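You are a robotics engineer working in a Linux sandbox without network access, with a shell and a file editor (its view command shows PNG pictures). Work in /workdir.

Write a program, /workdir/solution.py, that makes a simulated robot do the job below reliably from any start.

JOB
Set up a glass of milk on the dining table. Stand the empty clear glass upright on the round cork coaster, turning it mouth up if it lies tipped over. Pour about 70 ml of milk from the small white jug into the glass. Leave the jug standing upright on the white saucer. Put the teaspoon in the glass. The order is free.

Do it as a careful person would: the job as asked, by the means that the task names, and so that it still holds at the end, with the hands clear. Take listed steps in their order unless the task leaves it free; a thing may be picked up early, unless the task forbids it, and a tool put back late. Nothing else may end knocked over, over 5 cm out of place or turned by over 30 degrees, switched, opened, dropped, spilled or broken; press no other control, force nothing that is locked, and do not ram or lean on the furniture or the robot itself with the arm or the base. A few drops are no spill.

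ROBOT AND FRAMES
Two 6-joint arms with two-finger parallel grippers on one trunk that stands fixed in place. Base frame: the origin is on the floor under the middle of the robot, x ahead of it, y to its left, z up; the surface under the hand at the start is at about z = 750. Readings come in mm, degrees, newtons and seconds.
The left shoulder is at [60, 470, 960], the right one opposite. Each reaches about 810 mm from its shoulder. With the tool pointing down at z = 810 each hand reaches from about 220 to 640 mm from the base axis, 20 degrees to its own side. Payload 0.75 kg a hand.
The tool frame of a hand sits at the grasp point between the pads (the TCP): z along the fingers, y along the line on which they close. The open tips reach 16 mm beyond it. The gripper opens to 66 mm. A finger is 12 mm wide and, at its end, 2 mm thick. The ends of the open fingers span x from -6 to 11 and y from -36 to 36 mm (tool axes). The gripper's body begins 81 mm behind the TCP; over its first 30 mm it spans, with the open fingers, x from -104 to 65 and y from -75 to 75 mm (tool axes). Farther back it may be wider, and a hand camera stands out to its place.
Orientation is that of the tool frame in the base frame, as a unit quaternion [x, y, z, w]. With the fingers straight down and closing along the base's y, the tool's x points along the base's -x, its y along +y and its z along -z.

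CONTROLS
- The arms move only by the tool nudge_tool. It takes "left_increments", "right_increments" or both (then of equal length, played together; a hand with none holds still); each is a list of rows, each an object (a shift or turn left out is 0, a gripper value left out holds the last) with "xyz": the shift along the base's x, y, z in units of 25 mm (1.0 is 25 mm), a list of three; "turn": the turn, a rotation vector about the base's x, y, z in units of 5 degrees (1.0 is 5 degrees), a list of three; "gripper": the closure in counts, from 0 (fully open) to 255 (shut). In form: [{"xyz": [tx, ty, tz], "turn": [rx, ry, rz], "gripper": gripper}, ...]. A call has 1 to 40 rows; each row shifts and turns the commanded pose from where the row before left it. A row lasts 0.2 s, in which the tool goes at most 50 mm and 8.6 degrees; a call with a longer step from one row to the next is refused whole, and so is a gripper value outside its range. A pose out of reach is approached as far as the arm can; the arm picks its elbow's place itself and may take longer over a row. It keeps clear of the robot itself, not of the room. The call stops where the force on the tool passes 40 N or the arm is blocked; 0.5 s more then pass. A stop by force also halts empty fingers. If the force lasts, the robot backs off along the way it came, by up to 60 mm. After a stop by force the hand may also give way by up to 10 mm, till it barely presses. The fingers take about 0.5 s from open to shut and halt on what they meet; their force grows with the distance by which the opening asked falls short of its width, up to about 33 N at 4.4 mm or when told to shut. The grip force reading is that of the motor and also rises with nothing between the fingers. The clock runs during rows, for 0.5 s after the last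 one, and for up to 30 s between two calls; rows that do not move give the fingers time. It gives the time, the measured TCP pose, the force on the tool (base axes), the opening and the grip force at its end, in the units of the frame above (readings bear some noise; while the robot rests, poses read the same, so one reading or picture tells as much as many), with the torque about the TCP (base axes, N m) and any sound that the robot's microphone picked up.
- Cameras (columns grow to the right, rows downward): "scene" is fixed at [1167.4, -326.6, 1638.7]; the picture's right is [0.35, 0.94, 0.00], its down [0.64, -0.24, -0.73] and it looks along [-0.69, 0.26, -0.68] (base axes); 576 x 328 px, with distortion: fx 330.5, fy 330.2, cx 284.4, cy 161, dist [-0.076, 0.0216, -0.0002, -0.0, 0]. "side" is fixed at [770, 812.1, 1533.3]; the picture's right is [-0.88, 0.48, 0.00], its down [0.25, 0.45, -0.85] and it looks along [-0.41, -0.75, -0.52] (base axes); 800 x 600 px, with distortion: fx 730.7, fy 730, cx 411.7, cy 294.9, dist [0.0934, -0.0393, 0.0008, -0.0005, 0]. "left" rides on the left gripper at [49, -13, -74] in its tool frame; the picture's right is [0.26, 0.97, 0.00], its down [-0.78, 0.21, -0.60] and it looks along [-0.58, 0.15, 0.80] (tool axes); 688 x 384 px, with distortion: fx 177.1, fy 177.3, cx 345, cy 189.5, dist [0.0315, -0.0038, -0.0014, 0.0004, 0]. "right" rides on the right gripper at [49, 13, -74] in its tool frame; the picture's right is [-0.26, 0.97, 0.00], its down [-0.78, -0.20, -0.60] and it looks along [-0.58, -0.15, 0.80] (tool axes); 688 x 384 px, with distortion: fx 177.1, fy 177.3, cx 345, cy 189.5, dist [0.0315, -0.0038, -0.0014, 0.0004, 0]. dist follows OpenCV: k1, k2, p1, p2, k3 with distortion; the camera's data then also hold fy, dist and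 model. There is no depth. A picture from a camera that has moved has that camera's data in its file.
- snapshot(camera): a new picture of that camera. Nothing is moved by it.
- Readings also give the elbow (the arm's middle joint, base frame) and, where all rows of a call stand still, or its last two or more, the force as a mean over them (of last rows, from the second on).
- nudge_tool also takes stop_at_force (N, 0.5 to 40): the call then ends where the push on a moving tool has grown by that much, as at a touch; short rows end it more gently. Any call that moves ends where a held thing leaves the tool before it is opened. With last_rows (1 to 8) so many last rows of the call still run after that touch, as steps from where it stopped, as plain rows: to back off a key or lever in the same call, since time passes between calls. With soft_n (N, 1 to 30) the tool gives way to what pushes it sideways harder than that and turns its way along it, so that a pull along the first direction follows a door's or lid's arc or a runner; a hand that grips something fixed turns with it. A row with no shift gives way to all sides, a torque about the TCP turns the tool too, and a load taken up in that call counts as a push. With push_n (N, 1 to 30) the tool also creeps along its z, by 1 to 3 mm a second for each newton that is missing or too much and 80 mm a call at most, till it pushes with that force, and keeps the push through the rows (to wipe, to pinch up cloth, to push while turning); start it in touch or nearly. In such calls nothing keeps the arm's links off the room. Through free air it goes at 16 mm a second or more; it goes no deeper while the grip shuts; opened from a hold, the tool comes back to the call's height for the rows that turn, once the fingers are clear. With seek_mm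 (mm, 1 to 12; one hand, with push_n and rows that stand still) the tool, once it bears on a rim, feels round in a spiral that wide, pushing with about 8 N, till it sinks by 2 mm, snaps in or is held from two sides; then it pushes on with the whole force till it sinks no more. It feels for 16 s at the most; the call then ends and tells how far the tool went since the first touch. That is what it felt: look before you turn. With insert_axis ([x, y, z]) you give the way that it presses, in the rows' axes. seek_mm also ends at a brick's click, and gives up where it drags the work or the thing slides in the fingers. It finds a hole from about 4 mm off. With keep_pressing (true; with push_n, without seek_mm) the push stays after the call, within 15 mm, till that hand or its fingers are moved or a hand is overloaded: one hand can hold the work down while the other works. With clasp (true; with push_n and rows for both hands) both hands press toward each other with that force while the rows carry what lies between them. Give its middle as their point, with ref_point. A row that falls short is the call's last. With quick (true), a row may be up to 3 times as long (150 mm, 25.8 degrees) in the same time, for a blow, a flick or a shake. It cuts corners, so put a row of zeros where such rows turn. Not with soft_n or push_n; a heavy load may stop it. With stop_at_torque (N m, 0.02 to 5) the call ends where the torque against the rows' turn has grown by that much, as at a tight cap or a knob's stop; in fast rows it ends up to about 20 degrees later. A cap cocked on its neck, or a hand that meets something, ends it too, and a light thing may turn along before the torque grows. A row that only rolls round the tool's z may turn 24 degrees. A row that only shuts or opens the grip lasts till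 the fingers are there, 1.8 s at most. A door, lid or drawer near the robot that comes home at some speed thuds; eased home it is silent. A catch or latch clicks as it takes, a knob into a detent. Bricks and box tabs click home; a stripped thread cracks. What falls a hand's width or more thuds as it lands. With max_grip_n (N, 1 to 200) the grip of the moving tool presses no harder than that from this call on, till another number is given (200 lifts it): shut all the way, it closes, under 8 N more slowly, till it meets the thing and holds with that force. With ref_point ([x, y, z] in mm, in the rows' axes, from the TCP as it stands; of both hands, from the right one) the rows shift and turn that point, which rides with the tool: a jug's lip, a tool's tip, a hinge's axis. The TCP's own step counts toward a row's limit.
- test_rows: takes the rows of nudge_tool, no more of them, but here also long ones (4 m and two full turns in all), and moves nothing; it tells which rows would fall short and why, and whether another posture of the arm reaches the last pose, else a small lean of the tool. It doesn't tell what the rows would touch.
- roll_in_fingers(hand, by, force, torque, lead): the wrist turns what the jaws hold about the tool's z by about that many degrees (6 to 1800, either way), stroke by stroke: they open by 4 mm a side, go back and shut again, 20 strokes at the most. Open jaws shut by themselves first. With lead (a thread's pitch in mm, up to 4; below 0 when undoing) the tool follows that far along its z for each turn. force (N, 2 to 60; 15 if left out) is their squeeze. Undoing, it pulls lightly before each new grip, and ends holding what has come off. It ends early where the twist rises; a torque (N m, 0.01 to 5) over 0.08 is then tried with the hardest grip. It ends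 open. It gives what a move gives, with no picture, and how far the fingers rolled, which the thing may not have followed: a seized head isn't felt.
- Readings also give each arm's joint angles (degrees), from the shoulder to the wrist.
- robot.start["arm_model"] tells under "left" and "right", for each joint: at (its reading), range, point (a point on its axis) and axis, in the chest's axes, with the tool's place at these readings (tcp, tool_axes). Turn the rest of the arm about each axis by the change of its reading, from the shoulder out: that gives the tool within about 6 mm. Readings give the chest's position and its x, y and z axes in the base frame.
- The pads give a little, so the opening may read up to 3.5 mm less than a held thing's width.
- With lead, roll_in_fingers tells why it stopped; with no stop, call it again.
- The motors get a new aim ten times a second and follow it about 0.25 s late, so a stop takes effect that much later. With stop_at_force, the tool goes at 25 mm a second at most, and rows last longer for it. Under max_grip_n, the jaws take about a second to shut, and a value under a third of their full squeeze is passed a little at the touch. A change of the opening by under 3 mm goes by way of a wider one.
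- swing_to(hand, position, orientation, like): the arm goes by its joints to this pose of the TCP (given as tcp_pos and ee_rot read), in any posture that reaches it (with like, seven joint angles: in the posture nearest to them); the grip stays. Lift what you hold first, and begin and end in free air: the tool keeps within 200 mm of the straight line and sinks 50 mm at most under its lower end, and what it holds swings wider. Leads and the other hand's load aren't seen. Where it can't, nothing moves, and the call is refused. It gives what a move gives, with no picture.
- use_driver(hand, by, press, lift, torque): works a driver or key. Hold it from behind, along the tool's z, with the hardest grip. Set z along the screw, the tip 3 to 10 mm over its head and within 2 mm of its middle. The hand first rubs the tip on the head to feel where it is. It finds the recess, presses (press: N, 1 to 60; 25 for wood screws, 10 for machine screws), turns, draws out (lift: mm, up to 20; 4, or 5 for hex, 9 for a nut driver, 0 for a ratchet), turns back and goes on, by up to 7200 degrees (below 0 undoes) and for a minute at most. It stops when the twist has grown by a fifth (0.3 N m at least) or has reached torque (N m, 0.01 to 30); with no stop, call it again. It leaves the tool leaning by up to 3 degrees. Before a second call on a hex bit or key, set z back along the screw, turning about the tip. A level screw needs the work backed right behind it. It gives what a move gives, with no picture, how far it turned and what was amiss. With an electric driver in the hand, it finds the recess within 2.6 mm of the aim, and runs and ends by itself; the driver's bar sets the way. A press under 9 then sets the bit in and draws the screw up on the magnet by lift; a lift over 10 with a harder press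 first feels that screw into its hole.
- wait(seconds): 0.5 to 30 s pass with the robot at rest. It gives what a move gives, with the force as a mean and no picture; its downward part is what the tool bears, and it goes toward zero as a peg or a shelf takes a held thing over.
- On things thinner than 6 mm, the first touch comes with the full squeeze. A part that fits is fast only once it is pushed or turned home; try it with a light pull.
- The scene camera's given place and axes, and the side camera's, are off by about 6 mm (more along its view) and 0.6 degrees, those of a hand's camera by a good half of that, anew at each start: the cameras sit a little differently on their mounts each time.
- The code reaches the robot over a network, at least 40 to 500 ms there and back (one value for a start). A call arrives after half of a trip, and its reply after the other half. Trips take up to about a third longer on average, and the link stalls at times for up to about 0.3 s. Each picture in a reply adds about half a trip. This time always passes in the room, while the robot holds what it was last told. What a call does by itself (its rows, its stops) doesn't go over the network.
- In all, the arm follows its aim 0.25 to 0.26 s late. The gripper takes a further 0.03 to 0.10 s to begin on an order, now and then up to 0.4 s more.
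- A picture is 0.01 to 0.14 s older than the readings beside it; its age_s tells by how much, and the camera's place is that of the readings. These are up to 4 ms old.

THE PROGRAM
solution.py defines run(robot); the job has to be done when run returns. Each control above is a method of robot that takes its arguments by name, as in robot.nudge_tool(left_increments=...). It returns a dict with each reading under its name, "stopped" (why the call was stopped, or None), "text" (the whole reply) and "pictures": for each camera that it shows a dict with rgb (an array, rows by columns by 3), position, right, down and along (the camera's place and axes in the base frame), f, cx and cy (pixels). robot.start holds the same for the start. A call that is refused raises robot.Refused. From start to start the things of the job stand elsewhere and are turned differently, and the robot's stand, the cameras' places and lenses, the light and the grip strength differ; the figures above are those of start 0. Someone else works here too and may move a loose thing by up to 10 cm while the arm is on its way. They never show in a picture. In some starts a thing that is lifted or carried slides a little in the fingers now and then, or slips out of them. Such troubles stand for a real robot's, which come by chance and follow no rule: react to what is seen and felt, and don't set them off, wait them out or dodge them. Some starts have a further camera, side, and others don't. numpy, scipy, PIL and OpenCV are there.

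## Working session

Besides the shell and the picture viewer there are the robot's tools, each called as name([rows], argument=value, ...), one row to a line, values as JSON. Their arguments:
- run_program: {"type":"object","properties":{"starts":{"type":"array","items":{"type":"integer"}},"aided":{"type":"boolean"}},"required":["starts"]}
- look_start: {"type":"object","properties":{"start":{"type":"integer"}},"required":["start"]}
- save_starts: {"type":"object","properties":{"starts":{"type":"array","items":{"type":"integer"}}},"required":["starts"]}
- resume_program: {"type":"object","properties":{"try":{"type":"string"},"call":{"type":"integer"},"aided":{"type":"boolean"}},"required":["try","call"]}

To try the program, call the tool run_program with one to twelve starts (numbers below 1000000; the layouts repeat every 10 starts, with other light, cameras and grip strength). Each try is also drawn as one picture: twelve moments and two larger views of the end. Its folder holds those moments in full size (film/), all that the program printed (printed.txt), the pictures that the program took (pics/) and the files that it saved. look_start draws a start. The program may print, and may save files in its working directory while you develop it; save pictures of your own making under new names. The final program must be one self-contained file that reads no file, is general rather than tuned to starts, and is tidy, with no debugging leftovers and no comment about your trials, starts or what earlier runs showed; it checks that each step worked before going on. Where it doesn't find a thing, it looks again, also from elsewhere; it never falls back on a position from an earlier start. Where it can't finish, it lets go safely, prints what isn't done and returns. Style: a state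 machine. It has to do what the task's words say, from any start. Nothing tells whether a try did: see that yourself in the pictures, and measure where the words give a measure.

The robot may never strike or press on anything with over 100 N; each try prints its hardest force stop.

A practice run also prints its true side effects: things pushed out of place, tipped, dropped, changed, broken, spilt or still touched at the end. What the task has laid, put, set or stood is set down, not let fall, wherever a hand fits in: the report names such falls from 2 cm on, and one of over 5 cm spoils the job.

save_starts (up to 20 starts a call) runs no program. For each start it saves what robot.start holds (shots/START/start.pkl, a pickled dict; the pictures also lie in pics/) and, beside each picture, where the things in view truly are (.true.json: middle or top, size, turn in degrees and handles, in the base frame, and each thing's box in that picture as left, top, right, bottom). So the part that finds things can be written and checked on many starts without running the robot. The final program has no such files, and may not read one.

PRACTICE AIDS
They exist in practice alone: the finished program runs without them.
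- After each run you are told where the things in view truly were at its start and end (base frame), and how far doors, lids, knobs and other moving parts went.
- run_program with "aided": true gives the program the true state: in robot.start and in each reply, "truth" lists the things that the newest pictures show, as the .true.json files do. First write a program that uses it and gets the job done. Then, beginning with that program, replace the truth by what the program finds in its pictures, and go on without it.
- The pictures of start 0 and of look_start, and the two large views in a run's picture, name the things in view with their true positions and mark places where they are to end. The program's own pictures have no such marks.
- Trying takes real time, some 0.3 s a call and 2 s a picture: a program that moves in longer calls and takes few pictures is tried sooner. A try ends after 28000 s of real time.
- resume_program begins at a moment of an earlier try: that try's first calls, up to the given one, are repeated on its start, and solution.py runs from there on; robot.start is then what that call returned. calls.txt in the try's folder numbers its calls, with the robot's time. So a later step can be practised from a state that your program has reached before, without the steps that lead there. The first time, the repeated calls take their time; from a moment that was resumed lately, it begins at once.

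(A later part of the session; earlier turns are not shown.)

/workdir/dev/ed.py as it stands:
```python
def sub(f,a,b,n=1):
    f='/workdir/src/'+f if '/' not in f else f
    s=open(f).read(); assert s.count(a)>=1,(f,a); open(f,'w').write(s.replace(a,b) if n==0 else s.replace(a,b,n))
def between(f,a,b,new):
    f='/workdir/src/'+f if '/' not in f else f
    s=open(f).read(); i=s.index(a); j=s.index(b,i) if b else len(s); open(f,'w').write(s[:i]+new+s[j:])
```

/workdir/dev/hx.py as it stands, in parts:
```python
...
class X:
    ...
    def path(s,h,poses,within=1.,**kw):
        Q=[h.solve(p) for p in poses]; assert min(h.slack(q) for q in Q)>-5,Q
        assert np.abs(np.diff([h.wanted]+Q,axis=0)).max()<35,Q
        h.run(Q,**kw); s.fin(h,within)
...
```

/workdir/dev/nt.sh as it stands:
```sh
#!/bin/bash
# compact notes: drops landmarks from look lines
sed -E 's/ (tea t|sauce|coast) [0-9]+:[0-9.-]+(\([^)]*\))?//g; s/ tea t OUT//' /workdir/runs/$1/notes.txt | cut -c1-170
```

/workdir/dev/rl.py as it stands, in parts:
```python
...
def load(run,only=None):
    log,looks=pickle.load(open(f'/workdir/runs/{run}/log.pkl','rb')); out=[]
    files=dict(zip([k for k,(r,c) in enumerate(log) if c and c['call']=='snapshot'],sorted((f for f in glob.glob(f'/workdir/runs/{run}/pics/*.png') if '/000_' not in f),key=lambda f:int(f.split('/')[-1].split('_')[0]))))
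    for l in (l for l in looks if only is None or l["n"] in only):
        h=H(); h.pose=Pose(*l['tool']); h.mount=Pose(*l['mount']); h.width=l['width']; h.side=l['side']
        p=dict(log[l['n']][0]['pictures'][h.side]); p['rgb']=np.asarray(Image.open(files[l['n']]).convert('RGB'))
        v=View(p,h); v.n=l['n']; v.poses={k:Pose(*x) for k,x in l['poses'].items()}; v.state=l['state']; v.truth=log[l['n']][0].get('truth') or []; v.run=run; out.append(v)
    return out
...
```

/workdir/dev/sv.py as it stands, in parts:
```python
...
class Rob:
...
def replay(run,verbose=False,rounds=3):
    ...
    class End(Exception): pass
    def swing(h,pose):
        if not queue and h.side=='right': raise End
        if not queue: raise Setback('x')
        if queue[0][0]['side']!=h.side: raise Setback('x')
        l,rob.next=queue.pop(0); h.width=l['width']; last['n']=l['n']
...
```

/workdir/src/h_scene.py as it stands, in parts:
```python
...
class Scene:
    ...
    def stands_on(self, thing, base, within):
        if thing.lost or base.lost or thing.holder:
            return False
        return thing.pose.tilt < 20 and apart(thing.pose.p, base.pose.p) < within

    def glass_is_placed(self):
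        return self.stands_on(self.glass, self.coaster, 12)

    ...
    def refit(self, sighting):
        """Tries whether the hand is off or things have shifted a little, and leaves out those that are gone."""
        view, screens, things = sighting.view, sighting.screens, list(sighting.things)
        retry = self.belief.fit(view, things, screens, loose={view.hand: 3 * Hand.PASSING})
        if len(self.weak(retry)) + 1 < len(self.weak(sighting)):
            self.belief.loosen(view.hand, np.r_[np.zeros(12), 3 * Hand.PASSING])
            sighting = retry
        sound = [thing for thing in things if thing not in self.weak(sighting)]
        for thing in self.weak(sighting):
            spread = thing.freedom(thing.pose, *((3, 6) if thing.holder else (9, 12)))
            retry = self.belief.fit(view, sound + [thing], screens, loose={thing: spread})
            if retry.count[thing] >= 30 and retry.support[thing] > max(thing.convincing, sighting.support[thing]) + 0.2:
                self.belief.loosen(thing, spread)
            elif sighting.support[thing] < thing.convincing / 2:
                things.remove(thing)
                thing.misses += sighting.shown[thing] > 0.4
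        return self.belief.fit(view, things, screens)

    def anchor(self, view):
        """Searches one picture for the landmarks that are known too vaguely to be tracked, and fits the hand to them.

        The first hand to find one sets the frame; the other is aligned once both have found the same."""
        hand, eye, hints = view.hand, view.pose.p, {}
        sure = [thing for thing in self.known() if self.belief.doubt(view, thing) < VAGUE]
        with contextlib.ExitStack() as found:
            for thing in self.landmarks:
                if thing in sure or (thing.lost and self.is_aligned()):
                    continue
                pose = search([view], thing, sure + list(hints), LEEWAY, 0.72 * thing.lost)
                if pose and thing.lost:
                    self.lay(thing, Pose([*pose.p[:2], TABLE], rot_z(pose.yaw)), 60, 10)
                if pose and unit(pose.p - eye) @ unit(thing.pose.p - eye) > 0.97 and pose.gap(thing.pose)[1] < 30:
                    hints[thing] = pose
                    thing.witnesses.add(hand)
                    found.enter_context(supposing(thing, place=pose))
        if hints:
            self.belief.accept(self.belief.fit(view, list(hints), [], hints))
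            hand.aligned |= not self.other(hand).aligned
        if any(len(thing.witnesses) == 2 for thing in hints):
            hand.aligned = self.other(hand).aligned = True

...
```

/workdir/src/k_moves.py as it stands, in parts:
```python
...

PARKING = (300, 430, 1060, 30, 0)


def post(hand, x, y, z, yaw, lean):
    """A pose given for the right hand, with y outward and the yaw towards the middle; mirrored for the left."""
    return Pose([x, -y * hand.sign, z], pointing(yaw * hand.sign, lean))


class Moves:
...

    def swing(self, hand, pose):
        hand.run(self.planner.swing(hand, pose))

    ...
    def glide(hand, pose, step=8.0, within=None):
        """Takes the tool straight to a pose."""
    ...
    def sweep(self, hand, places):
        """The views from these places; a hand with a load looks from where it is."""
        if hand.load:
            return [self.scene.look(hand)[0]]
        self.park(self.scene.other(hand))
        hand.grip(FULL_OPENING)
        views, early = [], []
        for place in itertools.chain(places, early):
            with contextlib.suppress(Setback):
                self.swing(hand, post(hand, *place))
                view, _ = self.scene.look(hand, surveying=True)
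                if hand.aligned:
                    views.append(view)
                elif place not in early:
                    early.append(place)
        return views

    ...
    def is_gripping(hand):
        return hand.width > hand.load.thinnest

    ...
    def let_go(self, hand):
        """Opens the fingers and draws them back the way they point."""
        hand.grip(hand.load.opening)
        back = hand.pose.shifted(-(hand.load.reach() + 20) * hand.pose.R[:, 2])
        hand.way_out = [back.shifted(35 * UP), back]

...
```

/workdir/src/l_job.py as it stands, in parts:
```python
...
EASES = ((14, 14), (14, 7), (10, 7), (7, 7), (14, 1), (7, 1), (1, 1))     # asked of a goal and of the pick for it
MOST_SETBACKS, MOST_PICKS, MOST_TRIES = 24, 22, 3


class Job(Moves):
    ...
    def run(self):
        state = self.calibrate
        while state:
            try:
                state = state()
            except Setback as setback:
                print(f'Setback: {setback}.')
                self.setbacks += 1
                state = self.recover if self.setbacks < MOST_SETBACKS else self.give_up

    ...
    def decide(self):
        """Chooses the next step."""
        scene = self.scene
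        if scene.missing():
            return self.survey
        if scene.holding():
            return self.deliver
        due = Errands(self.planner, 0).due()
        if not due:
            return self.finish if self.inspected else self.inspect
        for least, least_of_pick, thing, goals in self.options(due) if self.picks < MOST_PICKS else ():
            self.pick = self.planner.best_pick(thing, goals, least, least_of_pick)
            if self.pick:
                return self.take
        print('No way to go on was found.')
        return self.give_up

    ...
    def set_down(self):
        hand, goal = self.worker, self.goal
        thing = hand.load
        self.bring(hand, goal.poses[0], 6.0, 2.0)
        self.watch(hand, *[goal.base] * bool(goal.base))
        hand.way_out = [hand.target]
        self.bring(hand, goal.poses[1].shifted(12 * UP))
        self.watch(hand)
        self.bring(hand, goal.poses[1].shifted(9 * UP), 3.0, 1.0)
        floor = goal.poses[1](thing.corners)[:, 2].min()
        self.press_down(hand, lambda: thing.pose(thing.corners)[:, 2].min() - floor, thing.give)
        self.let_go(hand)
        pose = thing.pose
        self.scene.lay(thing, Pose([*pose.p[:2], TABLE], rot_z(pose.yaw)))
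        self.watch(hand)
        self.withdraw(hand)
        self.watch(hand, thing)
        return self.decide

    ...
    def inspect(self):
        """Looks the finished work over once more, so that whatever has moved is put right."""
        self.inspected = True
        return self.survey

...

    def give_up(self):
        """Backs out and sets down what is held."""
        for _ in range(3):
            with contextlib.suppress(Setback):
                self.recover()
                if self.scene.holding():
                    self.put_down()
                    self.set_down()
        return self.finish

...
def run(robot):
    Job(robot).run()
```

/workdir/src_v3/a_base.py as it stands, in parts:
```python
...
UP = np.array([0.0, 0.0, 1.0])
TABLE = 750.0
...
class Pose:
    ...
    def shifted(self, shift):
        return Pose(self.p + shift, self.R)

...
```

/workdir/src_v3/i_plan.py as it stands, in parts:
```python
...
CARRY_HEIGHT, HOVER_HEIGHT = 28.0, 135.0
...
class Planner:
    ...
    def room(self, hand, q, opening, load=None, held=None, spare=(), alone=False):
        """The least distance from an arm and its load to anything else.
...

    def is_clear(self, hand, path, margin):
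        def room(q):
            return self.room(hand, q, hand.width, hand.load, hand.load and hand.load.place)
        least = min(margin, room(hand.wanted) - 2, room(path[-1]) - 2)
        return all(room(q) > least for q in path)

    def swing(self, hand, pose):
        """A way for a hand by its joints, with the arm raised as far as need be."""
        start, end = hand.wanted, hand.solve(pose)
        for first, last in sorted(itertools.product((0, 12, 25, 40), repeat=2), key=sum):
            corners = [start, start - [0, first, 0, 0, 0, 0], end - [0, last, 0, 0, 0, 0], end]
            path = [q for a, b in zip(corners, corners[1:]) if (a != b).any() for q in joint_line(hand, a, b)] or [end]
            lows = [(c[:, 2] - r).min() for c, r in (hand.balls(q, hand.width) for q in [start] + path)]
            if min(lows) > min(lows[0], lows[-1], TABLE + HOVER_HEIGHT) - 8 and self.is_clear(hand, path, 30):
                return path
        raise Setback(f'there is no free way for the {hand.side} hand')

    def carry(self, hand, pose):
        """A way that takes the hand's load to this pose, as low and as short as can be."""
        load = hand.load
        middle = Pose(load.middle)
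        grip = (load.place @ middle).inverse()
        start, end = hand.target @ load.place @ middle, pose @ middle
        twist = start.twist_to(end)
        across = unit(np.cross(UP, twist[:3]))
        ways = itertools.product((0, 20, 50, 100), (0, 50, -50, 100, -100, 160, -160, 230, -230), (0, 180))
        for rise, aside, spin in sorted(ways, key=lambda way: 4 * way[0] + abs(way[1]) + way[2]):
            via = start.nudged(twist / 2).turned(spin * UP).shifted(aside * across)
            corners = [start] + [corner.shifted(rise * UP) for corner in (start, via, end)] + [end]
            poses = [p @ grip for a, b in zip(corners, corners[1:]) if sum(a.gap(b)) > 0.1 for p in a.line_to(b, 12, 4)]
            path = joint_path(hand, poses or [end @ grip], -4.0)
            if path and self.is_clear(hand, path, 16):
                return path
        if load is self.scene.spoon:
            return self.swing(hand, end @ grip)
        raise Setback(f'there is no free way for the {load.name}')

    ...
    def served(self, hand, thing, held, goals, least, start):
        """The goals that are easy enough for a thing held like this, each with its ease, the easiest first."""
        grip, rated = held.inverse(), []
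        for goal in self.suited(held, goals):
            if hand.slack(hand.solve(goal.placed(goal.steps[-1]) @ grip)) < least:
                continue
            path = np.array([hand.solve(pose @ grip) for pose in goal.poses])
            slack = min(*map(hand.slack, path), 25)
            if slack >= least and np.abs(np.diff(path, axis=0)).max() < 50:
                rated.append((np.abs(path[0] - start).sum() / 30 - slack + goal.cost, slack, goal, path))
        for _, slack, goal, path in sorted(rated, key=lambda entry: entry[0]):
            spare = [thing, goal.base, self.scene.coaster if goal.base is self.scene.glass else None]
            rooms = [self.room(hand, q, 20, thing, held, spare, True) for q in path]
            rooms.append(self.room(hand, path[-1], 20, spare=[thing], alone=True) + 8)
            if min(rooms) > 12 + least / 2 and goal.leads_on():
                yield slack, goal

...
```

```bash
cd /workdir && python - <<'E'
exec(open('dev/ed.py').read())
sub('h_scene.py',"if thing in sure or (thing.lost","if thing in sure or thing.holder or (thing.lost")
sub('i_plan.py',"min(rooms) > 12 + least / 2 and","min(rooms) > 7 + 0.75 * least and")
E
dev/nt.sh 015_start47 | grep -E "== take|goal|PRINT|STOP|pressed|force|dark" | cut -c1-150 | awk '/force/{n++; if(n>40) next} {print}'
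```

```text
[34 50s] == take right glass ease 25 cost 0 tip [-36.6   0.   62. ] [ 62.4  44.2  97.1 -94.   59.8  48.8]
[60 109s]    goal rest [290. -50. 750.] 90 q [56.5 27.3 96.3  5.4 54.3 58.4] reach 28
[82 156s]    pressed: height 8.8 -> 0.0 in 6
[87 162s] == take right jug ease 25 cost 1 tip [21.2 19.1 72.1] [ 14.7  20.9 106.2   7.8  56.4 -36.5]
[111 185s]    goal pour glass 330 q [ 78.   49.3  72.4 -71.3 100.9  -7.3] reach 26
[224 336s]    goal rest saucer 150 q [16.2 51.8 48.5  3.3 75.8 94.7] reach 26
[231 375s]    force right 35 [16.5, 50.1, 0.0, 46.5, 2.7, 79.7, 95.2]
[234 377s]    force right 38 [16.0, 49.3, 0.0, 48.2, 3.5, 77.6, 94.6]
[235 378s]    force right 38 [16.0, 48.8, 0.0, 48.7, 3.6, 77.5, 94.5]
[239 382s]    force right 30 [16.2, 49.3, 0.0, 51.2, 2.9, 74.6, 95.1]
[243 384s]    force right 36 [16.2, 49.7, 0.0, 50.8, 2.8, 73.6, 94.8]
[245 386s]    force right 36 [16.1, 49.2, 0.0, 51.3, 3.3, 73.9, 94.5]
[247 388s]    force right 29 [16.2, 49.2, 0.0, 50.9, 2.9, 74.2, 95.1]
[254 393s]    pressed: height 12.0 -> -2.9 in 7
[259 399s] == take left glass ease 25 cost 0 tip [36.6  0.  65. ] [-64.8  42.2  68.4   3.4  67.1 117.2]
[286 431s]    goal rest coaster 105 q [-60.2  12.7 118.4   2.   46.5 107.8] reach 27
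[308 451s]    pressed: height 8.3 -> -1.9 in 7
[313 457s] == take left teaspoon ease 17 cost 12 tip [ 0.4 -2.   5.5] [-39.5  57.5  62.3  45.4  32.4 136.6]
[322 468s] PRINT Setback: the teaspoon is not seen where it was.
[347 512s] == take left teaspoon ease 6 cost 12 tip [1.7 1.6 7.3] [-35.8  63.1  48.7  -5.1  31.3  -7. ]
[359 529s]    force left 29 [36.0, 61.0, 0.0, 51.8, 4.7, 29.7, 8.1]
[360 530s]    force left 28 [36.0, 61.6, 0.0, 50.3, 4.3, 30.9, 8.9]
[362 531s]    force left 33 [36.0, 61.8, 0.0, 50.4, 3.5, 30.4, 9.3]
[363 532s]    force left 33 [36.0, 61.2, 0.0, 51.1, 4.9, 30.1, 8.1]
[364 533s]    force left 29 [36.0, 61.2, 0.0, 51.0, 4.5, 30.4, 8.2]
[372 540s]    pressed: height 5.8 -> -2.3 in 5
[377 545s]    force left 29 [36.0, 62.0, 0.0, 46.8, 4.0, 33.2, 9.2]
[380 547s]    goal rest [ 290. -100.  750.] 90 q [-59.7  53.6  68.4 -42.4  43.4  63.2] reach 11
[403 570s]    pressed: height 9.9 -> -3.4 in 6
[404 571s] STOP stopped in row 1 (left hand): the force on the tool passed its limit at 40 N (the readings are from after the stop); the commanded pos
[404 571s] PRINT Setback: the left arm was stopped: stopped in row 1 (left hand): the force on the tool passed its limit at 40 N (the readings are fro
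[405 572s]    goal rest [ 290. -100.  750.] 90 q [-59.8  52.9  69.5 -42.5  43.   63.4] reach 11
[425 588s]    pressed: height 10.9 -> -1.9 in 6
[431 593s] PRINT Setback: the teaspoon is not seen where it was.
[455 632s] == take right teaspoon ease 25 cost 0 tip [-48.   0.   0.] [ 54.1  29.4 109.2   2.8  42.4 -29.9]
[479 658s]    pressed: height 5.6 -> -0.1 in 4
[485 664s]    goal dip glass 285 q [ 59.7  44.6  84.  108.7  44.   51.4] reach 6
[507 695s] PRINT Setback: the coaster is not seen where it was.
[515 708s] STOP stopped in row 3 (left hand): the force on the tool passed its limit at 40 N (the readings are from after the stop) (hand on the other
[543 736s]    pressed: height 9.6 -> -0.7 in 5
[572 778s] == take left glass ease 25 cost 0 tip [36.6  0.  65. ] [-62.4  13.8 117.4   4.2  45.6 104.1]
[600 807s]    goal rest coaster 105 q [-59.7  13.3 118.2   0.7  46.7 109.3] reach 28
[614 818s]    pressed: height 8.3 -> -1.6 in 7
[619 824s] == take right teaspoon ease 25 cost 6 tip [-36.    0.7   2.8] [64.1 39.7 89.1 13.1 41.  53. ]
[657 867s]    pressed: height 8.4 -> 0.4 in 4
[662 872s]    goal dip glass 300 q [ 58.7  44.9  86.9 110.3  46.8  43.2] reach 5
[697 912s]    pressed: height 7.3 -> -5.9 in 5
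[698 912s]    dark 0.183
[702 917s]    dark 0.165
[727 960s] PRINT Done. The glass holds 69 ml.
```

```bash
cd /workdir && dev/nt.sh 015_start63 | grep -E "== take|goal|PRINT|STOP|pressed|dark" | cut -c1-150
```

```text
[34 51s] == take right glass ease 25 cost 0 tip [-36.6   0.   62. ] [ 62.5  43.7  97.8 -96.6  57.8  51.5]
[61 84s]    goal rest coaster 90 q [58.2 27.9 94.5  3.2 52.8 57.7] reach 30
[80 104s]    pressed: height 8.6 -> -0.0 in 6
[85 109s] == take right jug ease 25 cost 1 tip [ 21.2 -19.1  72.1] [  32.    37.7   76.    -1.2   70.  -103.4]
[111 134s]    goal pour glass 345 q [ 81.1  39.4  89.8 -78.2  89.2  85.9] reach 27
[115 146s] PRINT Setback: the jug is not between the fingers.
[141 187s] == take right jug ease 25 cost 1 tip [ 21.2 -19.1  72.1] [ 32.7  41.1  70.    1.6  72.2 100.4]
[161 210s]    goal pour glass 330 q [  80.3   47.3   75.7  -70.3  102.3 -101.4] reach 26
[279 372s]    goal rest saucer 285 q [  19.1   44.4   62.3   -2.8   64.2 -134.9] reach 26
[298 391s]    pressed: height 8.4 -> -2.6 in 7
[303 396s] == take left teaspoon ease 16 cost 12 tip [0.4 2.  5.5] [ -35.9   57.5   60.9  -32.8   30.8 -148.6]
[321 423s]    pressed: height 6.3 -> -1.2 in 4
[326 427s]    goal rest [440.  50. 750.] 90 q [-34.8  50.9  75.4 -47.   52.1 -97.5] reach 13
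[342 441s]    pressed: height 8.4 -> -1.9 in 6
[347 446s] == take left teaspoon ease 25 cost 3 tip [-37.4   0.    1.5] [ -45.2   53.1   63.3  -16.1   52.2 -122.7]
[376 472s]    pressed: height 5.7 -> -1.5 in 4
[381 476s]    goal rest [440.  50. 750.] 90 q [ -45.6   52.8   64.2  -14.6   50.2 -128.9] reach 12
[402 492s]    pressed: height 7.2 -> -1.4 in 5
[407 497s] == take right teaspoon ease 22 cost 6 tip [-33.8   0.    2.9] [ 43.4  52.   72.7  46.8  36.3 102. ]
[436 530s]    pressed: height 6.5 -> -1.6 in 4
[440 533s]    goal dip glass 150 q [ 69.3  35.7  77.  -28.4  72.8 111.8] reach 10
[444 544s] STOP stopped in row 8 (right hand): the held thing left the tool; the commanded pose is now the measured one [[-1.5, 1.1, -0.4], [1.8, 1.7,
[444 544s] PRINT Setback: the right arm was stopped: stopped in row 8 (right hand): the held thing left the tool; the commanded pose is now the measur
[470 587s] == take right teaspoon ease 24 cost 6 tip [-33.8   0.    2.9] [ 42.2  52.2  72.1  46.4  38.1 100.6]
[491 612s]    pressed: height 6.0 -> -0.4 in 4
[496 616s]    goal dip glass 150 q [ 69.5  35.6  77.5 -28.4  72.6 112.2] reach 10
[523 649s]    pressed: height 7.2 -> -5.8 in 5
[524 649s] PRINT Setback: the coaster is not seen where it was.
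[538 674s]    goal dip glass 150 q [ 69.1  35.5  77.6 -28.4  72.2 111.8] reach 10
[563 699s]    pressed: height 7.6 -> -7.3 in 6
[564 699s]    dark 0.211
[568 703s]    dark 0.216
[593 742s] PRINT Done. The glass holds 65 ml.
```

```bash
cd /workdir && awk -F'[][ ]' '$2>=483 && $2<=572' runs/015_start47/notes.txt | sed -E 's/ (tea t|sauce|jug) [0-9]+:[0-9.-]+(\([^)]*\))?//g' | cut -c1-250; awk -F'[][ ]' '$2>=496 && $2<=538' runs/015_start63/notes.txt | sed -E 's/ (tea t|sauce|jug) [0-9]+:[0-9.-]+(\([^)]*\))?//g' | cut -c1-170
```

```text
[485 664s]   look r w7.4 0/0.0 teasp*r6 OUT(1,4,-0 t0/18)
[485 664s] == deliver
[485 664s]    goal dip glass 285 q [ 59.7  44.6  84.  108.7  44.   51.4] reach 6
[488 672s]   look l w66.2 4/0.2 coast OUT(0,1,0) teasp*r6 OUT(2,4,1 t0/18) glass 118:0.54(-0,0,0)
[490 676s]   look r w7.4 0/0.0 teasp*r6 OUT(3,1,-2 t22/39)
[492 679s]   look r w7.4 1/0.0 teasp*r6 OUT(5,0,-3 t47/61) glass 23:0.60(-0,0,0)
[494 682s]   look r w7.4 0/0.0 teasp*r6 OUT(3,-2,-5 t64/73)
[496 685s]   look r w7.4 1/0.0 teasp*r6 OUT(1,-4,-5 t72/75)
[496 685s] == dip
[500 688s]   look l w66.2 1/0.1 coast OUT(0,1,0) teasp*r6 OUT(0,-5,-6 t72/75) glass 116:0.54(-0,0,0)
[501 688s]   look r w7.4 0/0.0 teasp*r6 OUT(2,-4,-5 t72/75)
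[507 695s]   look l w66.2 1/0.1 coast OUT(0,1,0) teasp*r6 OUT(1,-5,-7 t72/75) glass 109:0.46(-0,0,0)
[507 695s] PRINT Setback: the coaster is not seen where it was.
[507 695s] == recover
[508 697s] == survey
[509 697s]   look r w7.4 0/0.0 teasp*r6 OUT(2,-4,-5 t72/75)
[512 705s]   look l w66.2 1/0.1 teasp*r6 OUT(2,-5,-10 t72/75) glass 38:0.52(-0,0,0)
[514 707s]   look l w63.3 2/0.1 teasp*r6 OUT(4,-2,-5 t72/74)
[515 708s] STOP stopped in row 3 (left hand): the force on the tool passed its limit at 40 N (the readings are from after the stop) (hand on the other arm); the commanded pose is now the measured one [[9.5, -7.0, 6.1], [2.4, -2.7, 0.3]]
[517 711s]   look l w60.9 2/0.2 teasp*r6 OUT(-2,0,-4 t72/74) glass 85:0.46(-0,0,0)
[519 713s]   look l w60.9 1/0.2 teasp*r6 OUT(-3,1,-4 t72/74)
[519 713s] found saucer [ 653. -283.  767.] y0 t0; jug [ 644. -275.  806.] y140 t0; tea tin [ 600. -100.  808.] y1 t0; teaspoon [252. 138. 935.] y-75 t72; glass [252. 129. 802.] y105 t0;
[519 713s] == put_down
[521 716s]   look r w7.4 1/0.1 teasp*r6 OUT(2,-3,-4 t50/58)
[523 719s]   look r w7.4 3/0.1 teasp*r6 OUT(4,0,-3 t23/37) glass 131:0.80(-1,1,0)
[525 722s]   look r w7.4 0/0.0 teasp*r6 OUT(5,-0,-0 t0/19)
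[525 722s] == set_down
[528 724s]   look r w7.4 0/0.0 teasp*r6 OUT(4,-0,-0 t0/19) glass 11:-0.30(-1,1,0)
[532 727s]   look r w7.4 0/0.0 teasp*r6 OUT(4,-1,-0 t0/19)
[543 736s]    pressed: height 9.6 -> -0.7 in 5
[545 738s]   look r w20.1 1/0.1 teasp 149:0.62(2,-0,0)
[548 741s]   look r w19.6 3/0.4 teasp 111:0.72(1,-2,0) glass 86:0.59(-0,1,-6)
[548 741s] == survey
[552 748s]   look r w66.0 1/0.2 teasp 83:0.72(1,-3,0) glass 105:0.37(-1,1,-6)
[554 750s]   look r w66.0 0/0.2 teasp 70:0.96(1,-3,0) glass 68:0.52(-1,1,-6)
[556 754s]   look r w66.0 1/0.1
[558 758s]   look r w66.0 1/0.2 teasp 97:0.65(2,-3,0) glass 13:0.40(-1,1,-6)
[560 760s]   look r w66.0 1/0.2
[564 766s]   look l w65.9 1/0.4 teasp OUT(1,-3,0) glass 56:0.74(-1,1,-6)
[566 768s]   look l w65.9 2/0.3 teasp 83:0.37(1,-2,0) glass 97:0.58(-1,1,-6)
[568 771s]   look l w65.9 1/0.1
[570 775s]   look l w65.9 2/0.4 teasp 101:0.65(1,-2,0) glass 92:0.72(-4,-10,-6)
[572 778s]   look l w65.9 1/0.2
[572 778s] found saucer [ 653. -283.  767.] y0 t0; coaster [255. 129. 753.] y0 t0; jug [ 644. -275.  806.] y140 t0; tea tin [ 600. -100.  808.] y1 t0; teaspoon [287.   9. 757.] y4 t0; glass [249. 117. 802.] y105 t0;
[572 778s] == take left glass ease 25 cost 0 tip [36.6  0.  65. ] [-62.4  13.8 117.4   4.2  45.6 104.1]
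[496 616s]   look r w6.5 1/0.1 coast 22:0.94(-2,-3,0) teasp*r10 OUT(1,6,-1 t0/19) glass 54:0.74(-1,1,0)
[496 616s] == deliver
[496 616s]    goal dip glass 150 q [ 69.5  35.6  77.5 -28.4  72.6 112.2] reach 10
[499 624s]   look l w65.6 3/0.2 coast OUT(-2,-3,0) teasp*r10 OUT(1,6,-3 t0/19) glass 111:0.60(-1,1,0)
[501 628s]   look r w6.5 4/0.7 coast 82:0.35(-2,-3,0) teasp*r10 OUT(-3,5,-5 t34/34) glass 199:0.72(-1,1,0)
[503 632s]   look r w6.5 1/0.2 teasp*r10 OUT(-2,3,-5 t65/69) glass 46:1.00(-1,1,0)
[503 632s] == dip
[505 633s]   look l w65.6 1/0.1 coast OUT(-2,-3,0) teasp*r10 OUT(-0,4,-5 t65/69) glass 111:0.64(-0,2,0)
[506 633s]   look r w6.5 1/0.1 teasp*r10 OUT(-1,4,-5 t65/69) glass 48:1.00(-0,2,0)
[516 642s]   look l w65.6 1/0.0 coast OUT(-2,-3,0) teasp*r10 OUT(-1,6,-4 t65/69) glass 106:0.53(-0,2,0)
[523 649s]    pressed: height 7.2 -> -5.8 in 5
[524 649s]   look l w65.6 0/0.0 coast OUT(-2,-3,0) teasp*r10 OUT(-2,7,-4 t65/99) glass 105:0.60(1,2,0)
[524 649s] PRINT Setback: the coaster is not seen where it was.
[524 649s] == recover
[525 653s] == survey
[526 653s]   look r w1.5 1/0.0 teasp*r10 OUT(-0,7,-4 t65/100) glass 49:1.00(1,2,0)
[529 660s]   look l w65.6 1/0.2 teasp*r10 OUT(-0,6,-7 t65/100) glass 90:0.73(1,2,0)
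[531 662s]   look l w65.6 1/0.3 teasp*r10 OUT(-0,6,-7 t65/99) glass 46:0.60(1,2,0)
[533 665s]   look l w65.6 1/0.2 teasp*r10 OUT(-0,6,-8 t65/99)
[535 669s]   look l w65.6 2/0.2 teasp*r10 OUT(-0,5,-9 t65/99) glass 57:0.54(1,2,0)
[537 671s]   look l w65.6 1/0.1 teasp*r10 OUT(-0,5,-10 t65/99) glass 17:0.62(1,2,0)
[537 671s] found saucer [ 624. -272.  767.] y0 t0; coaster [296. -39. 753.] y0 t0; jug [ 627. -288.  806.] y-75 t0; tea tin [ 598. -102.  808.] y-3 t0; teaspoon [310. -41
[537 671s] == deliver
[538 674s]    goal dip glass 150 q [ 69.1  35.5  77.6 -28.4  72.2 111.8] reach 10
```

```bash
cd /workdir && awk -F'[][ ]' '($2>=313 && $2<=358) || ($2>=375 && $2<=455)' runs/015_start47/notes.txt | sed -E 's/ (tea t|sauce|jug|coast|glass) [0-9]+:[0-9.-]+(\([^)]*\))?//g; s/found.*teaspoon/found teaspoon/' | grep -v force | cut -c1-110; python - <<'E'
import pickle,numpy as np
log,_=pickle.load(open('/workdir/runs/015_start47/log.pkl','rb'))
for k in list(range(395,406))+list(range(418,428)):
    r,c=log[k]
    if 'left_wrist_force' in r: print(k,r['left_wrist_force'],r['left_tcp_pos'],r['left_gripper_width'])
E
```

```text
[313 457s]   look l w29.1 1/0.1
[313 457s] == take left teaspoon ease 17 cost 12 tip [ 0.4 -2.   5.5] [-39.5  57.5  62.3  45.4  32.4 136.6]
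[315 461s]   look l w29.1 3/0.3 teasp 101:0.92(-1,-0,0)
[318 464s]   look l w19.8 1/0.2 teasp 95:0.88(-3,2,0)
[321 468s]   look l w19.8 0/0.0 teasp OUT(-3,66,0)
[322 468s]   look l w19.8 0/0.0 teasp OUT(-3,66,0)
[322 468s] PRINT Setback: the teaspoon is not seen where it was.
[322 468s] == recover
[323 472s] == survey
[327 482s]   look r w65.8 2/0.2
[329 485s]   look r w65.8 2/0.1
[331 488s]   look r w65.8 1/0.2
[333 492s]   look r w65.8 1/0.1
[335 494s]   look r w65.8 1/0.2
[339 500s]   look l w65.5 1/0.4
[341 502s]   look l w65.5 3/0.1
[343 505s]   look l w65.5 1/0.2
[345 509s]   look l w65.5 2/0.3
[347 512s]   look l w65.5 1/0.3
[347 512s] found teaspoon [632.  61. 757.] y159 t0; glass [252. 130. 802.] y105 t0;
[347 512s] == take left teaspoon ease 6 cost 12 tip [1.7 1.6 7.3] [-35.8  63.1  48.7  -5.1  31.3  -7. ]
[349 518s]   look l w65.5 4/0.2 teasp 117:0.56(-4,3,0)
[354 522s]   look l w20.1 1/0.1 teasp 104:0.65(-4,3,0)
[357 526s]   look l w20.1 1/0.1 teasp 145:0.35(-4,3,0)
[380 547s]   look l w4.8 0/0.1 teasp*r11 OUT(-3,3,-4 t0/18)
[380 547s] == deliver
[380 547s]    goal rest [ 290. -100.  750.] 90 q [-59.7  53.6  68.4 -42.4  43.4  63.2] reach 11
[382 550s]   look l w4.8 1/0.0 teasp*r11 OUT(-0,1,-3 t1/19)
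[384 553s]   look l w4.8 1/0.1 teasp*r11 OUT(-0,-0,-4 t1/18)
[386 556s]   look l w4.8 1/0.2 teasp*r11 OUT(0,-2,-4 t0/18)
[386 556s] == set_down
[389 558s]   look l w4.8 0/0.0 teasp*r11 OUT(0,-1,-4 t0/18)
[391 560s]   look l w4.8 0/0.0 teasp*r11 OUT(-0,-2,-3 t0/18)
[403 570s]    pressed: height 9.9 -> -3.4 in 6
[404 571s] == recover
[405 572s] == deliver
[405 572s]    goal rest [ 290. -100.  750.] 90 q [-59.8  52.9  69.5 -42.5  43.   63.4] reach 11
[407 573s]   look l w16.1 0/0.1 teasp*r11 OUT(-0,-3,33 t0/18)
[407 573s] == set_down
[409 574s]   look l w16.1 2/0.0 teasp*r11 OUT(-2,-1,29 t0/18)
[413 578s]   look l w16.1 0/0.0 teasp*r11 OUT(-1,-1,13 t0/18)
[425 588s]    pressed: height 10.9 -> -1.9 in 6
[427 590s]   look l w18.4 1/0.1 teasp 158:0.22(-1,-4,0)
[430 593s]   look l w19.7 2/0.2 teasp OUT(-1,-5,0)
[431 593s]   look l w19.7 0/0.0 teasp OUT(-1,-5,0)
[431 593s] PRINT Setback: the teaspoon is not seen where it was.
[431 593s] == recover
[431 593s] == survey
[435 603s]   look r w65.8 1/0.1
[437 605s]   look r w65.8 2/0.1
[439 608s]   look r w65.8 1/0.2
[441 612s]   look r w65.8 1/0.3
[443 615s]   look r w65.8 1/0.2
[447 621s]   look l w66.2 1/0.2
[449 623s]   look l w66.2 2/0.2
[451 626s]   look l w66.2 1/0.3
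[453 630s]   look l w66.2 2/0.3
[455 632s]   look l w66.2 1/0.3
[455 632s] found teaspoon [291. -98. 757.] y84 t0; glass [252. 129. 802.] y105 t0;
[455 632s] == take right teaspoon ease 25 cost 0 tip [-48.   0.   0.] [ 54.1  29.4 109.2   2.8  42.4 -29.9]
395 [10.4, -18.0, -6.5] [281.0, -94.2, 778.8] 4.8
396 [-10.0, 17.9, 5.5] [280.9, -92.8, 778.4] 4.8
397 [-8.7, 12.3, 5.0] [280.8, -94.2, 778.7] 4.8
398 [-7.8, 14.3, 6.0] [281.4, -93.5, 776.4] 4.8
399 [-9.0, 13.2, 5.3] [281.7, -92.7, 771.9] 4.8
400 [-7.7, 11.6, 6.0] [281.8, -92.8, 769.7] 4.8
401 [-8.5, 16.0, 7.6] [281.8, -92.9, 766.2] 4.8
402 [-6.8, 14.4, 7.5] [282.2, -93.8, 765.4] 4.8
403 [-8.7, 16.3, 9.6] [282.1, -95.1, 765.3] 4.8
404 [-1.1, 0.8, 2.0] [279.3, -95.4, 766.0] 19.1
405 [-1.5, 1.0, -8.3] [285.8, -96.5, 801.8] 16.1
418 [-1.1, 2.0, -7.7] [281.1, -92.0, 775.5] 16.1
419 [11.5, -19.3, -8.7] [280.9, -92.3, 779.0] 16.1
420 [-10.7, 14.8, 5.6] [282.1, -91.4, 773.5] 16.1
421 [-9.5, 17.0, 6.4] [282.0, -90.9, 770.6] 16.1
422 [-10.6, 16.2, 6.1] [282.2, -91.0, 767.7] 16.1
423 [-6.3, 9.6, 5.8] [282.9, -92.1, 766.4] 16.1
424 [-6.3, 12.8, 8.0] [283.0, -92.3, 765.9] 16.1
425 [-9.2, 17.0, 11.4] [283.0, -92.5, 765.8] 15.6
426 [-5.3, 10.7, 10.6] [282.9, -93.1, 766.0] 18.4
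```

```bash
cd /workdir && python - <<'E'
exec(open('dev/ed.py').read())
sub('h_scene.py',"thing.misses += sighting.shown[thing] > 0.4","thing.misses += sighting.shown[thing] > 0.4 and not self.is_covered(thing)")
sub('h_scene.py',"    def glass_is_placed(self):",'''    def is_covered(self, base):
        return base in (self.saucer, self.coaster) and any(self.stands_on(v, base, 40) for v in (self.glass, self.jug))

    def glass_is_placed(self):''')
sub('i_plan.py',"least = min(margin, room(hand.wanted) - 2, room(path[-1]) - 2)","least = min(margin, room(hand.wanted) - 2, max(room(path[-1]) - 2, least_at_end))")
sub('i_plan.py',"def is_clear(self, hand, path, margin):\n","def is_clear(self, hand, path, margin, least_at_end):\n        \"\"\"Whether a path keeps this margin, or at least as much room as its ends have.\"\"\"\n")
sub('i_plan.py',"self.is_clear(hand, path, 30)","self.is_clear(hand, path, 30, least)")
sub('i_plan.py',"if min(lows) > min(lows[0], lows[-1], TABLE + HOVER_HEIGHT) - 8 and self.is_clear(hand, path, 30, least):","high = min(lows) > min(lows[0], lows[-1], TABLE + HOVER_HEIGHT) - 8\n            if high and self.is_clear(hand, path, 30, least_at_end):")
sub('i_plan.py',"def swing(self, hand, pose):","def swing(self, hand, pose, least_at_end=0.0):")
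sub('i_plan.py',"self.is_clear(hand, path, 16)","self.is_clear(hand, path, 16, -np.inf)")
sub('k_moves.py',"""    def swing(self, hand, pose):
        hand.run(self.planner.swing(hand, pose))""","""    def swing(self, hand, pose, least_at_end=0.0):
        hand.run(self.planner.swing(hand, pose, least_at_end))""")
sub('k_moves.py',"self.swing(hand, post(hand, *place))","self.swing(hand, post(hand, *place), 30.0)")
sub('k_moves.py',"return hand.width > hand.load.thinnest","return hand.load.thinnest < hand.width < THICKEST")
sub('k_moves.py',"PARKING = (300, 430, 1060, 30, 0)\n","PARKING = (300, 430, 1060, 30, 0)\nTHICKEST = 13.0     # no wall or handle that is pinched here is wider\n")
sub('l_job.py',"""thing.give)
        self.let_go(hand)
        pose = thing.pose""","""thing.give)
        if thing is self.scene.spoon:       # the fingertips need room to open above the table
            self.glide(hand, hand.pose.shifted(3 * UP))
        self.let_go(hand)
        pose = thing.pose""")
sub('l_job.py',"""        print('No way to go on was found.')
        return self.give_up""","""        if not self.inspected:
            return self.inspect
        print('No way to go on was found.')
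        return self.give_up""")
sub('l_job.py','"""Looks the finished work over once more, so that whatever has moved is put right."""','"""Looks everything over once more before ending, so that whatever has moved is put right."""')
sub('l_job.py',"except Setback as setback:\n                print(f'Setback: {setback}.')","except FAULTS as fault:\n                print(f'Setback: {fault}.')")
between('l_job.py',"    def give_up(self):",None,open('src/l_job.py').read().split("    def give_up(self):")[1].join(["    def give_up(self):",""]).replace("suppress(Setback)","suppress(*FAULTS)"))
sub('l_job.py',"MOST_SETBACKS, MOST_PICKS, MOST_TRIES = 24, 22, 3\n","MOST_SETBACKS, MOST_PICKS, MOST_TRIES = 24, 22, 3\nFAULTS = (Setback, ValueError, IndexError, cv2.error)       # a fit may also break down on a bad picture\n")
sub('/workdir/dev/sv.py',"def swing(h,pose):","def swing(h,pose,*a):")
E
./mk.sh; tail -42 src/l_job.py | head -30; timeout 500 dev/kk.sh | cut -c1-330
```

```text
    def inspect(self):
        """Looks everything over once more before ending, so that whatever has moved is put right."""
        self.inspected = True
        return self.survey

    def recover(self):
        """Gives up a thing that has left the fingers, and backs out of where the hands are."""
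        for hand in self.scene.hands:
            if hand.load and not self.is_gripping(hand):
                thing = hand.load
                hand.grip(thing.opening)
                hand.way_out = hand.way_out or [hand.pose.shifted(70 * UP)]
                self.scene.lose(thing)
            self.withdraw(hand)
        return self.decide

    def give_up(self):
        """Backs out and sets down what is held."""
        for _ in range(3):
            with contextlib.suppress(*FAULTS):
                self.recover()
                if self.scene.holding():
                    self.put_down()
                    self.set_down()
        return self.finish

    def finish(self):
        """Draws the hands back and tells how things stand."""
        for hand in self.scene.hands * 2:
            with contextlib.suppress(*FAULTS):

0 OK 6s | r glass e25 b180q99 >rest [290 -50] y90q92 | r jug e25 b-42q93 >pour glass y330q80 >rest saucer y285q63 | l glass e25 b0q69 >rest coaster y120q98 | r spoon e25 x3 c3q67 >rest [440 |0] y240q65 | l spoon e25 x-36 c6q62 >dip glass y255q73
2 OK 66s | r jug e25 b42q97 >rest [ 440 -250] y120q97 | r glass e25 b180q97 >rest [ 290 -100] y90q99 | r jug e25 b42q99 >pour glass y105q67 >rest [390 -50] y90q58 | r jug e22 b42q58 >rest saucer y180q44 | r glass e25 b0q46 >rest coaster y300q59 | l spoon e25 x-48 c0q69 >dip glass y30q71
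4 OK 6s | r jug e25 b42q99 >rest [ 290 -200] y90q99 | r glass e20 b180q98 >rest coaster y90q87 | r jug e25 b-42q87 >pour glass y330q69 >rest saucer y285q77 | l spoon e25 x-48 c0q71 >dip glass y60q79
6 OK 5s | r glass e25 b180q98 >rest coaster y105q64 | r jug e25 b-42q68 >pour glass y330q56 >rest saucer y300q65 | l spoon e19 x-11 c16q61 >rest [490 100] y30q79 | l spoon e22 x-48 c0q58 >dip glass y45q65
8 OK 5s | r glass e25 b180q98 >rest [290 -50] y90q83 | r jug e25 b42q87 >pour glass y330q73 >rest saucer y120q47 | l glass e25 b0q71 >rest coaster y120q99 | l spoon e25 x-48 c0q71 >dip glass y30q91
1 OK 4s | r glass e16 b180q98 >rest [290 -50] y90q92 | r jug e25 b42q92 >pour glass y330q75 >rest saucer y300q69 | l glass e25 b0q69 >rest coaster y105q91 | l spoon e25 x-48 c0q87 >dip glass y210q80
3 OK 6s | r glass e25 b180q98 >rest coaster y105q83 | r jug e25 b-42q71 >pour glass y330q73 >rest saucer y225q58 | l spoon e17 x2 c12q61 >rest [440  50] y90q74 | l spoon e25 x-13 c3q68 >rest [440  50] y90q71 | r spoon e22 x-34 c6q67 >dip glass y150q67
5 OK 6s | r glass e25 b180q99 >rest coaster y90q75 | r jug e25 b-42q77 >pour glass y330q50 >rest saucer y240q53 | l spoon e13 x2 c12q61 >rest [490 100] y210q81 | l spoon e25 x-36 c6q67 >dip glass y195q72
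7 OK 19s | r glass e25 b180q98 >rest [290 -50] y90q89 | r jug e25 b42q90 >pour glass y330q72 >rest saucer y165q46 | l glass e25 b0q70 >rest coaster y105q99 | l spoon e17 x3 c19q64 >rest [440 |0] y120q77 | r spoon e24 x-36 c6q60 >dip glass y195q71
9 OK 4s | r glass e25 b180q98 >rest [ 390 -150] y90q91 | r jug e25 b42q93 >pour glass y330q75 >rest saucer y300q92 | r glass e25 b0q75 >rest coaster y300q58 | l spoon e22 x-48 c0q58 >dip glass y180q70
```

```bash
cd /workdir && rm -rf runs/00[2-9]_* runs/011_* && (nohup nice -n 19 python dev/kinr.py 0 120 > /tmp/kr.txt 2>&1 &)
```

```text
(no output)
```

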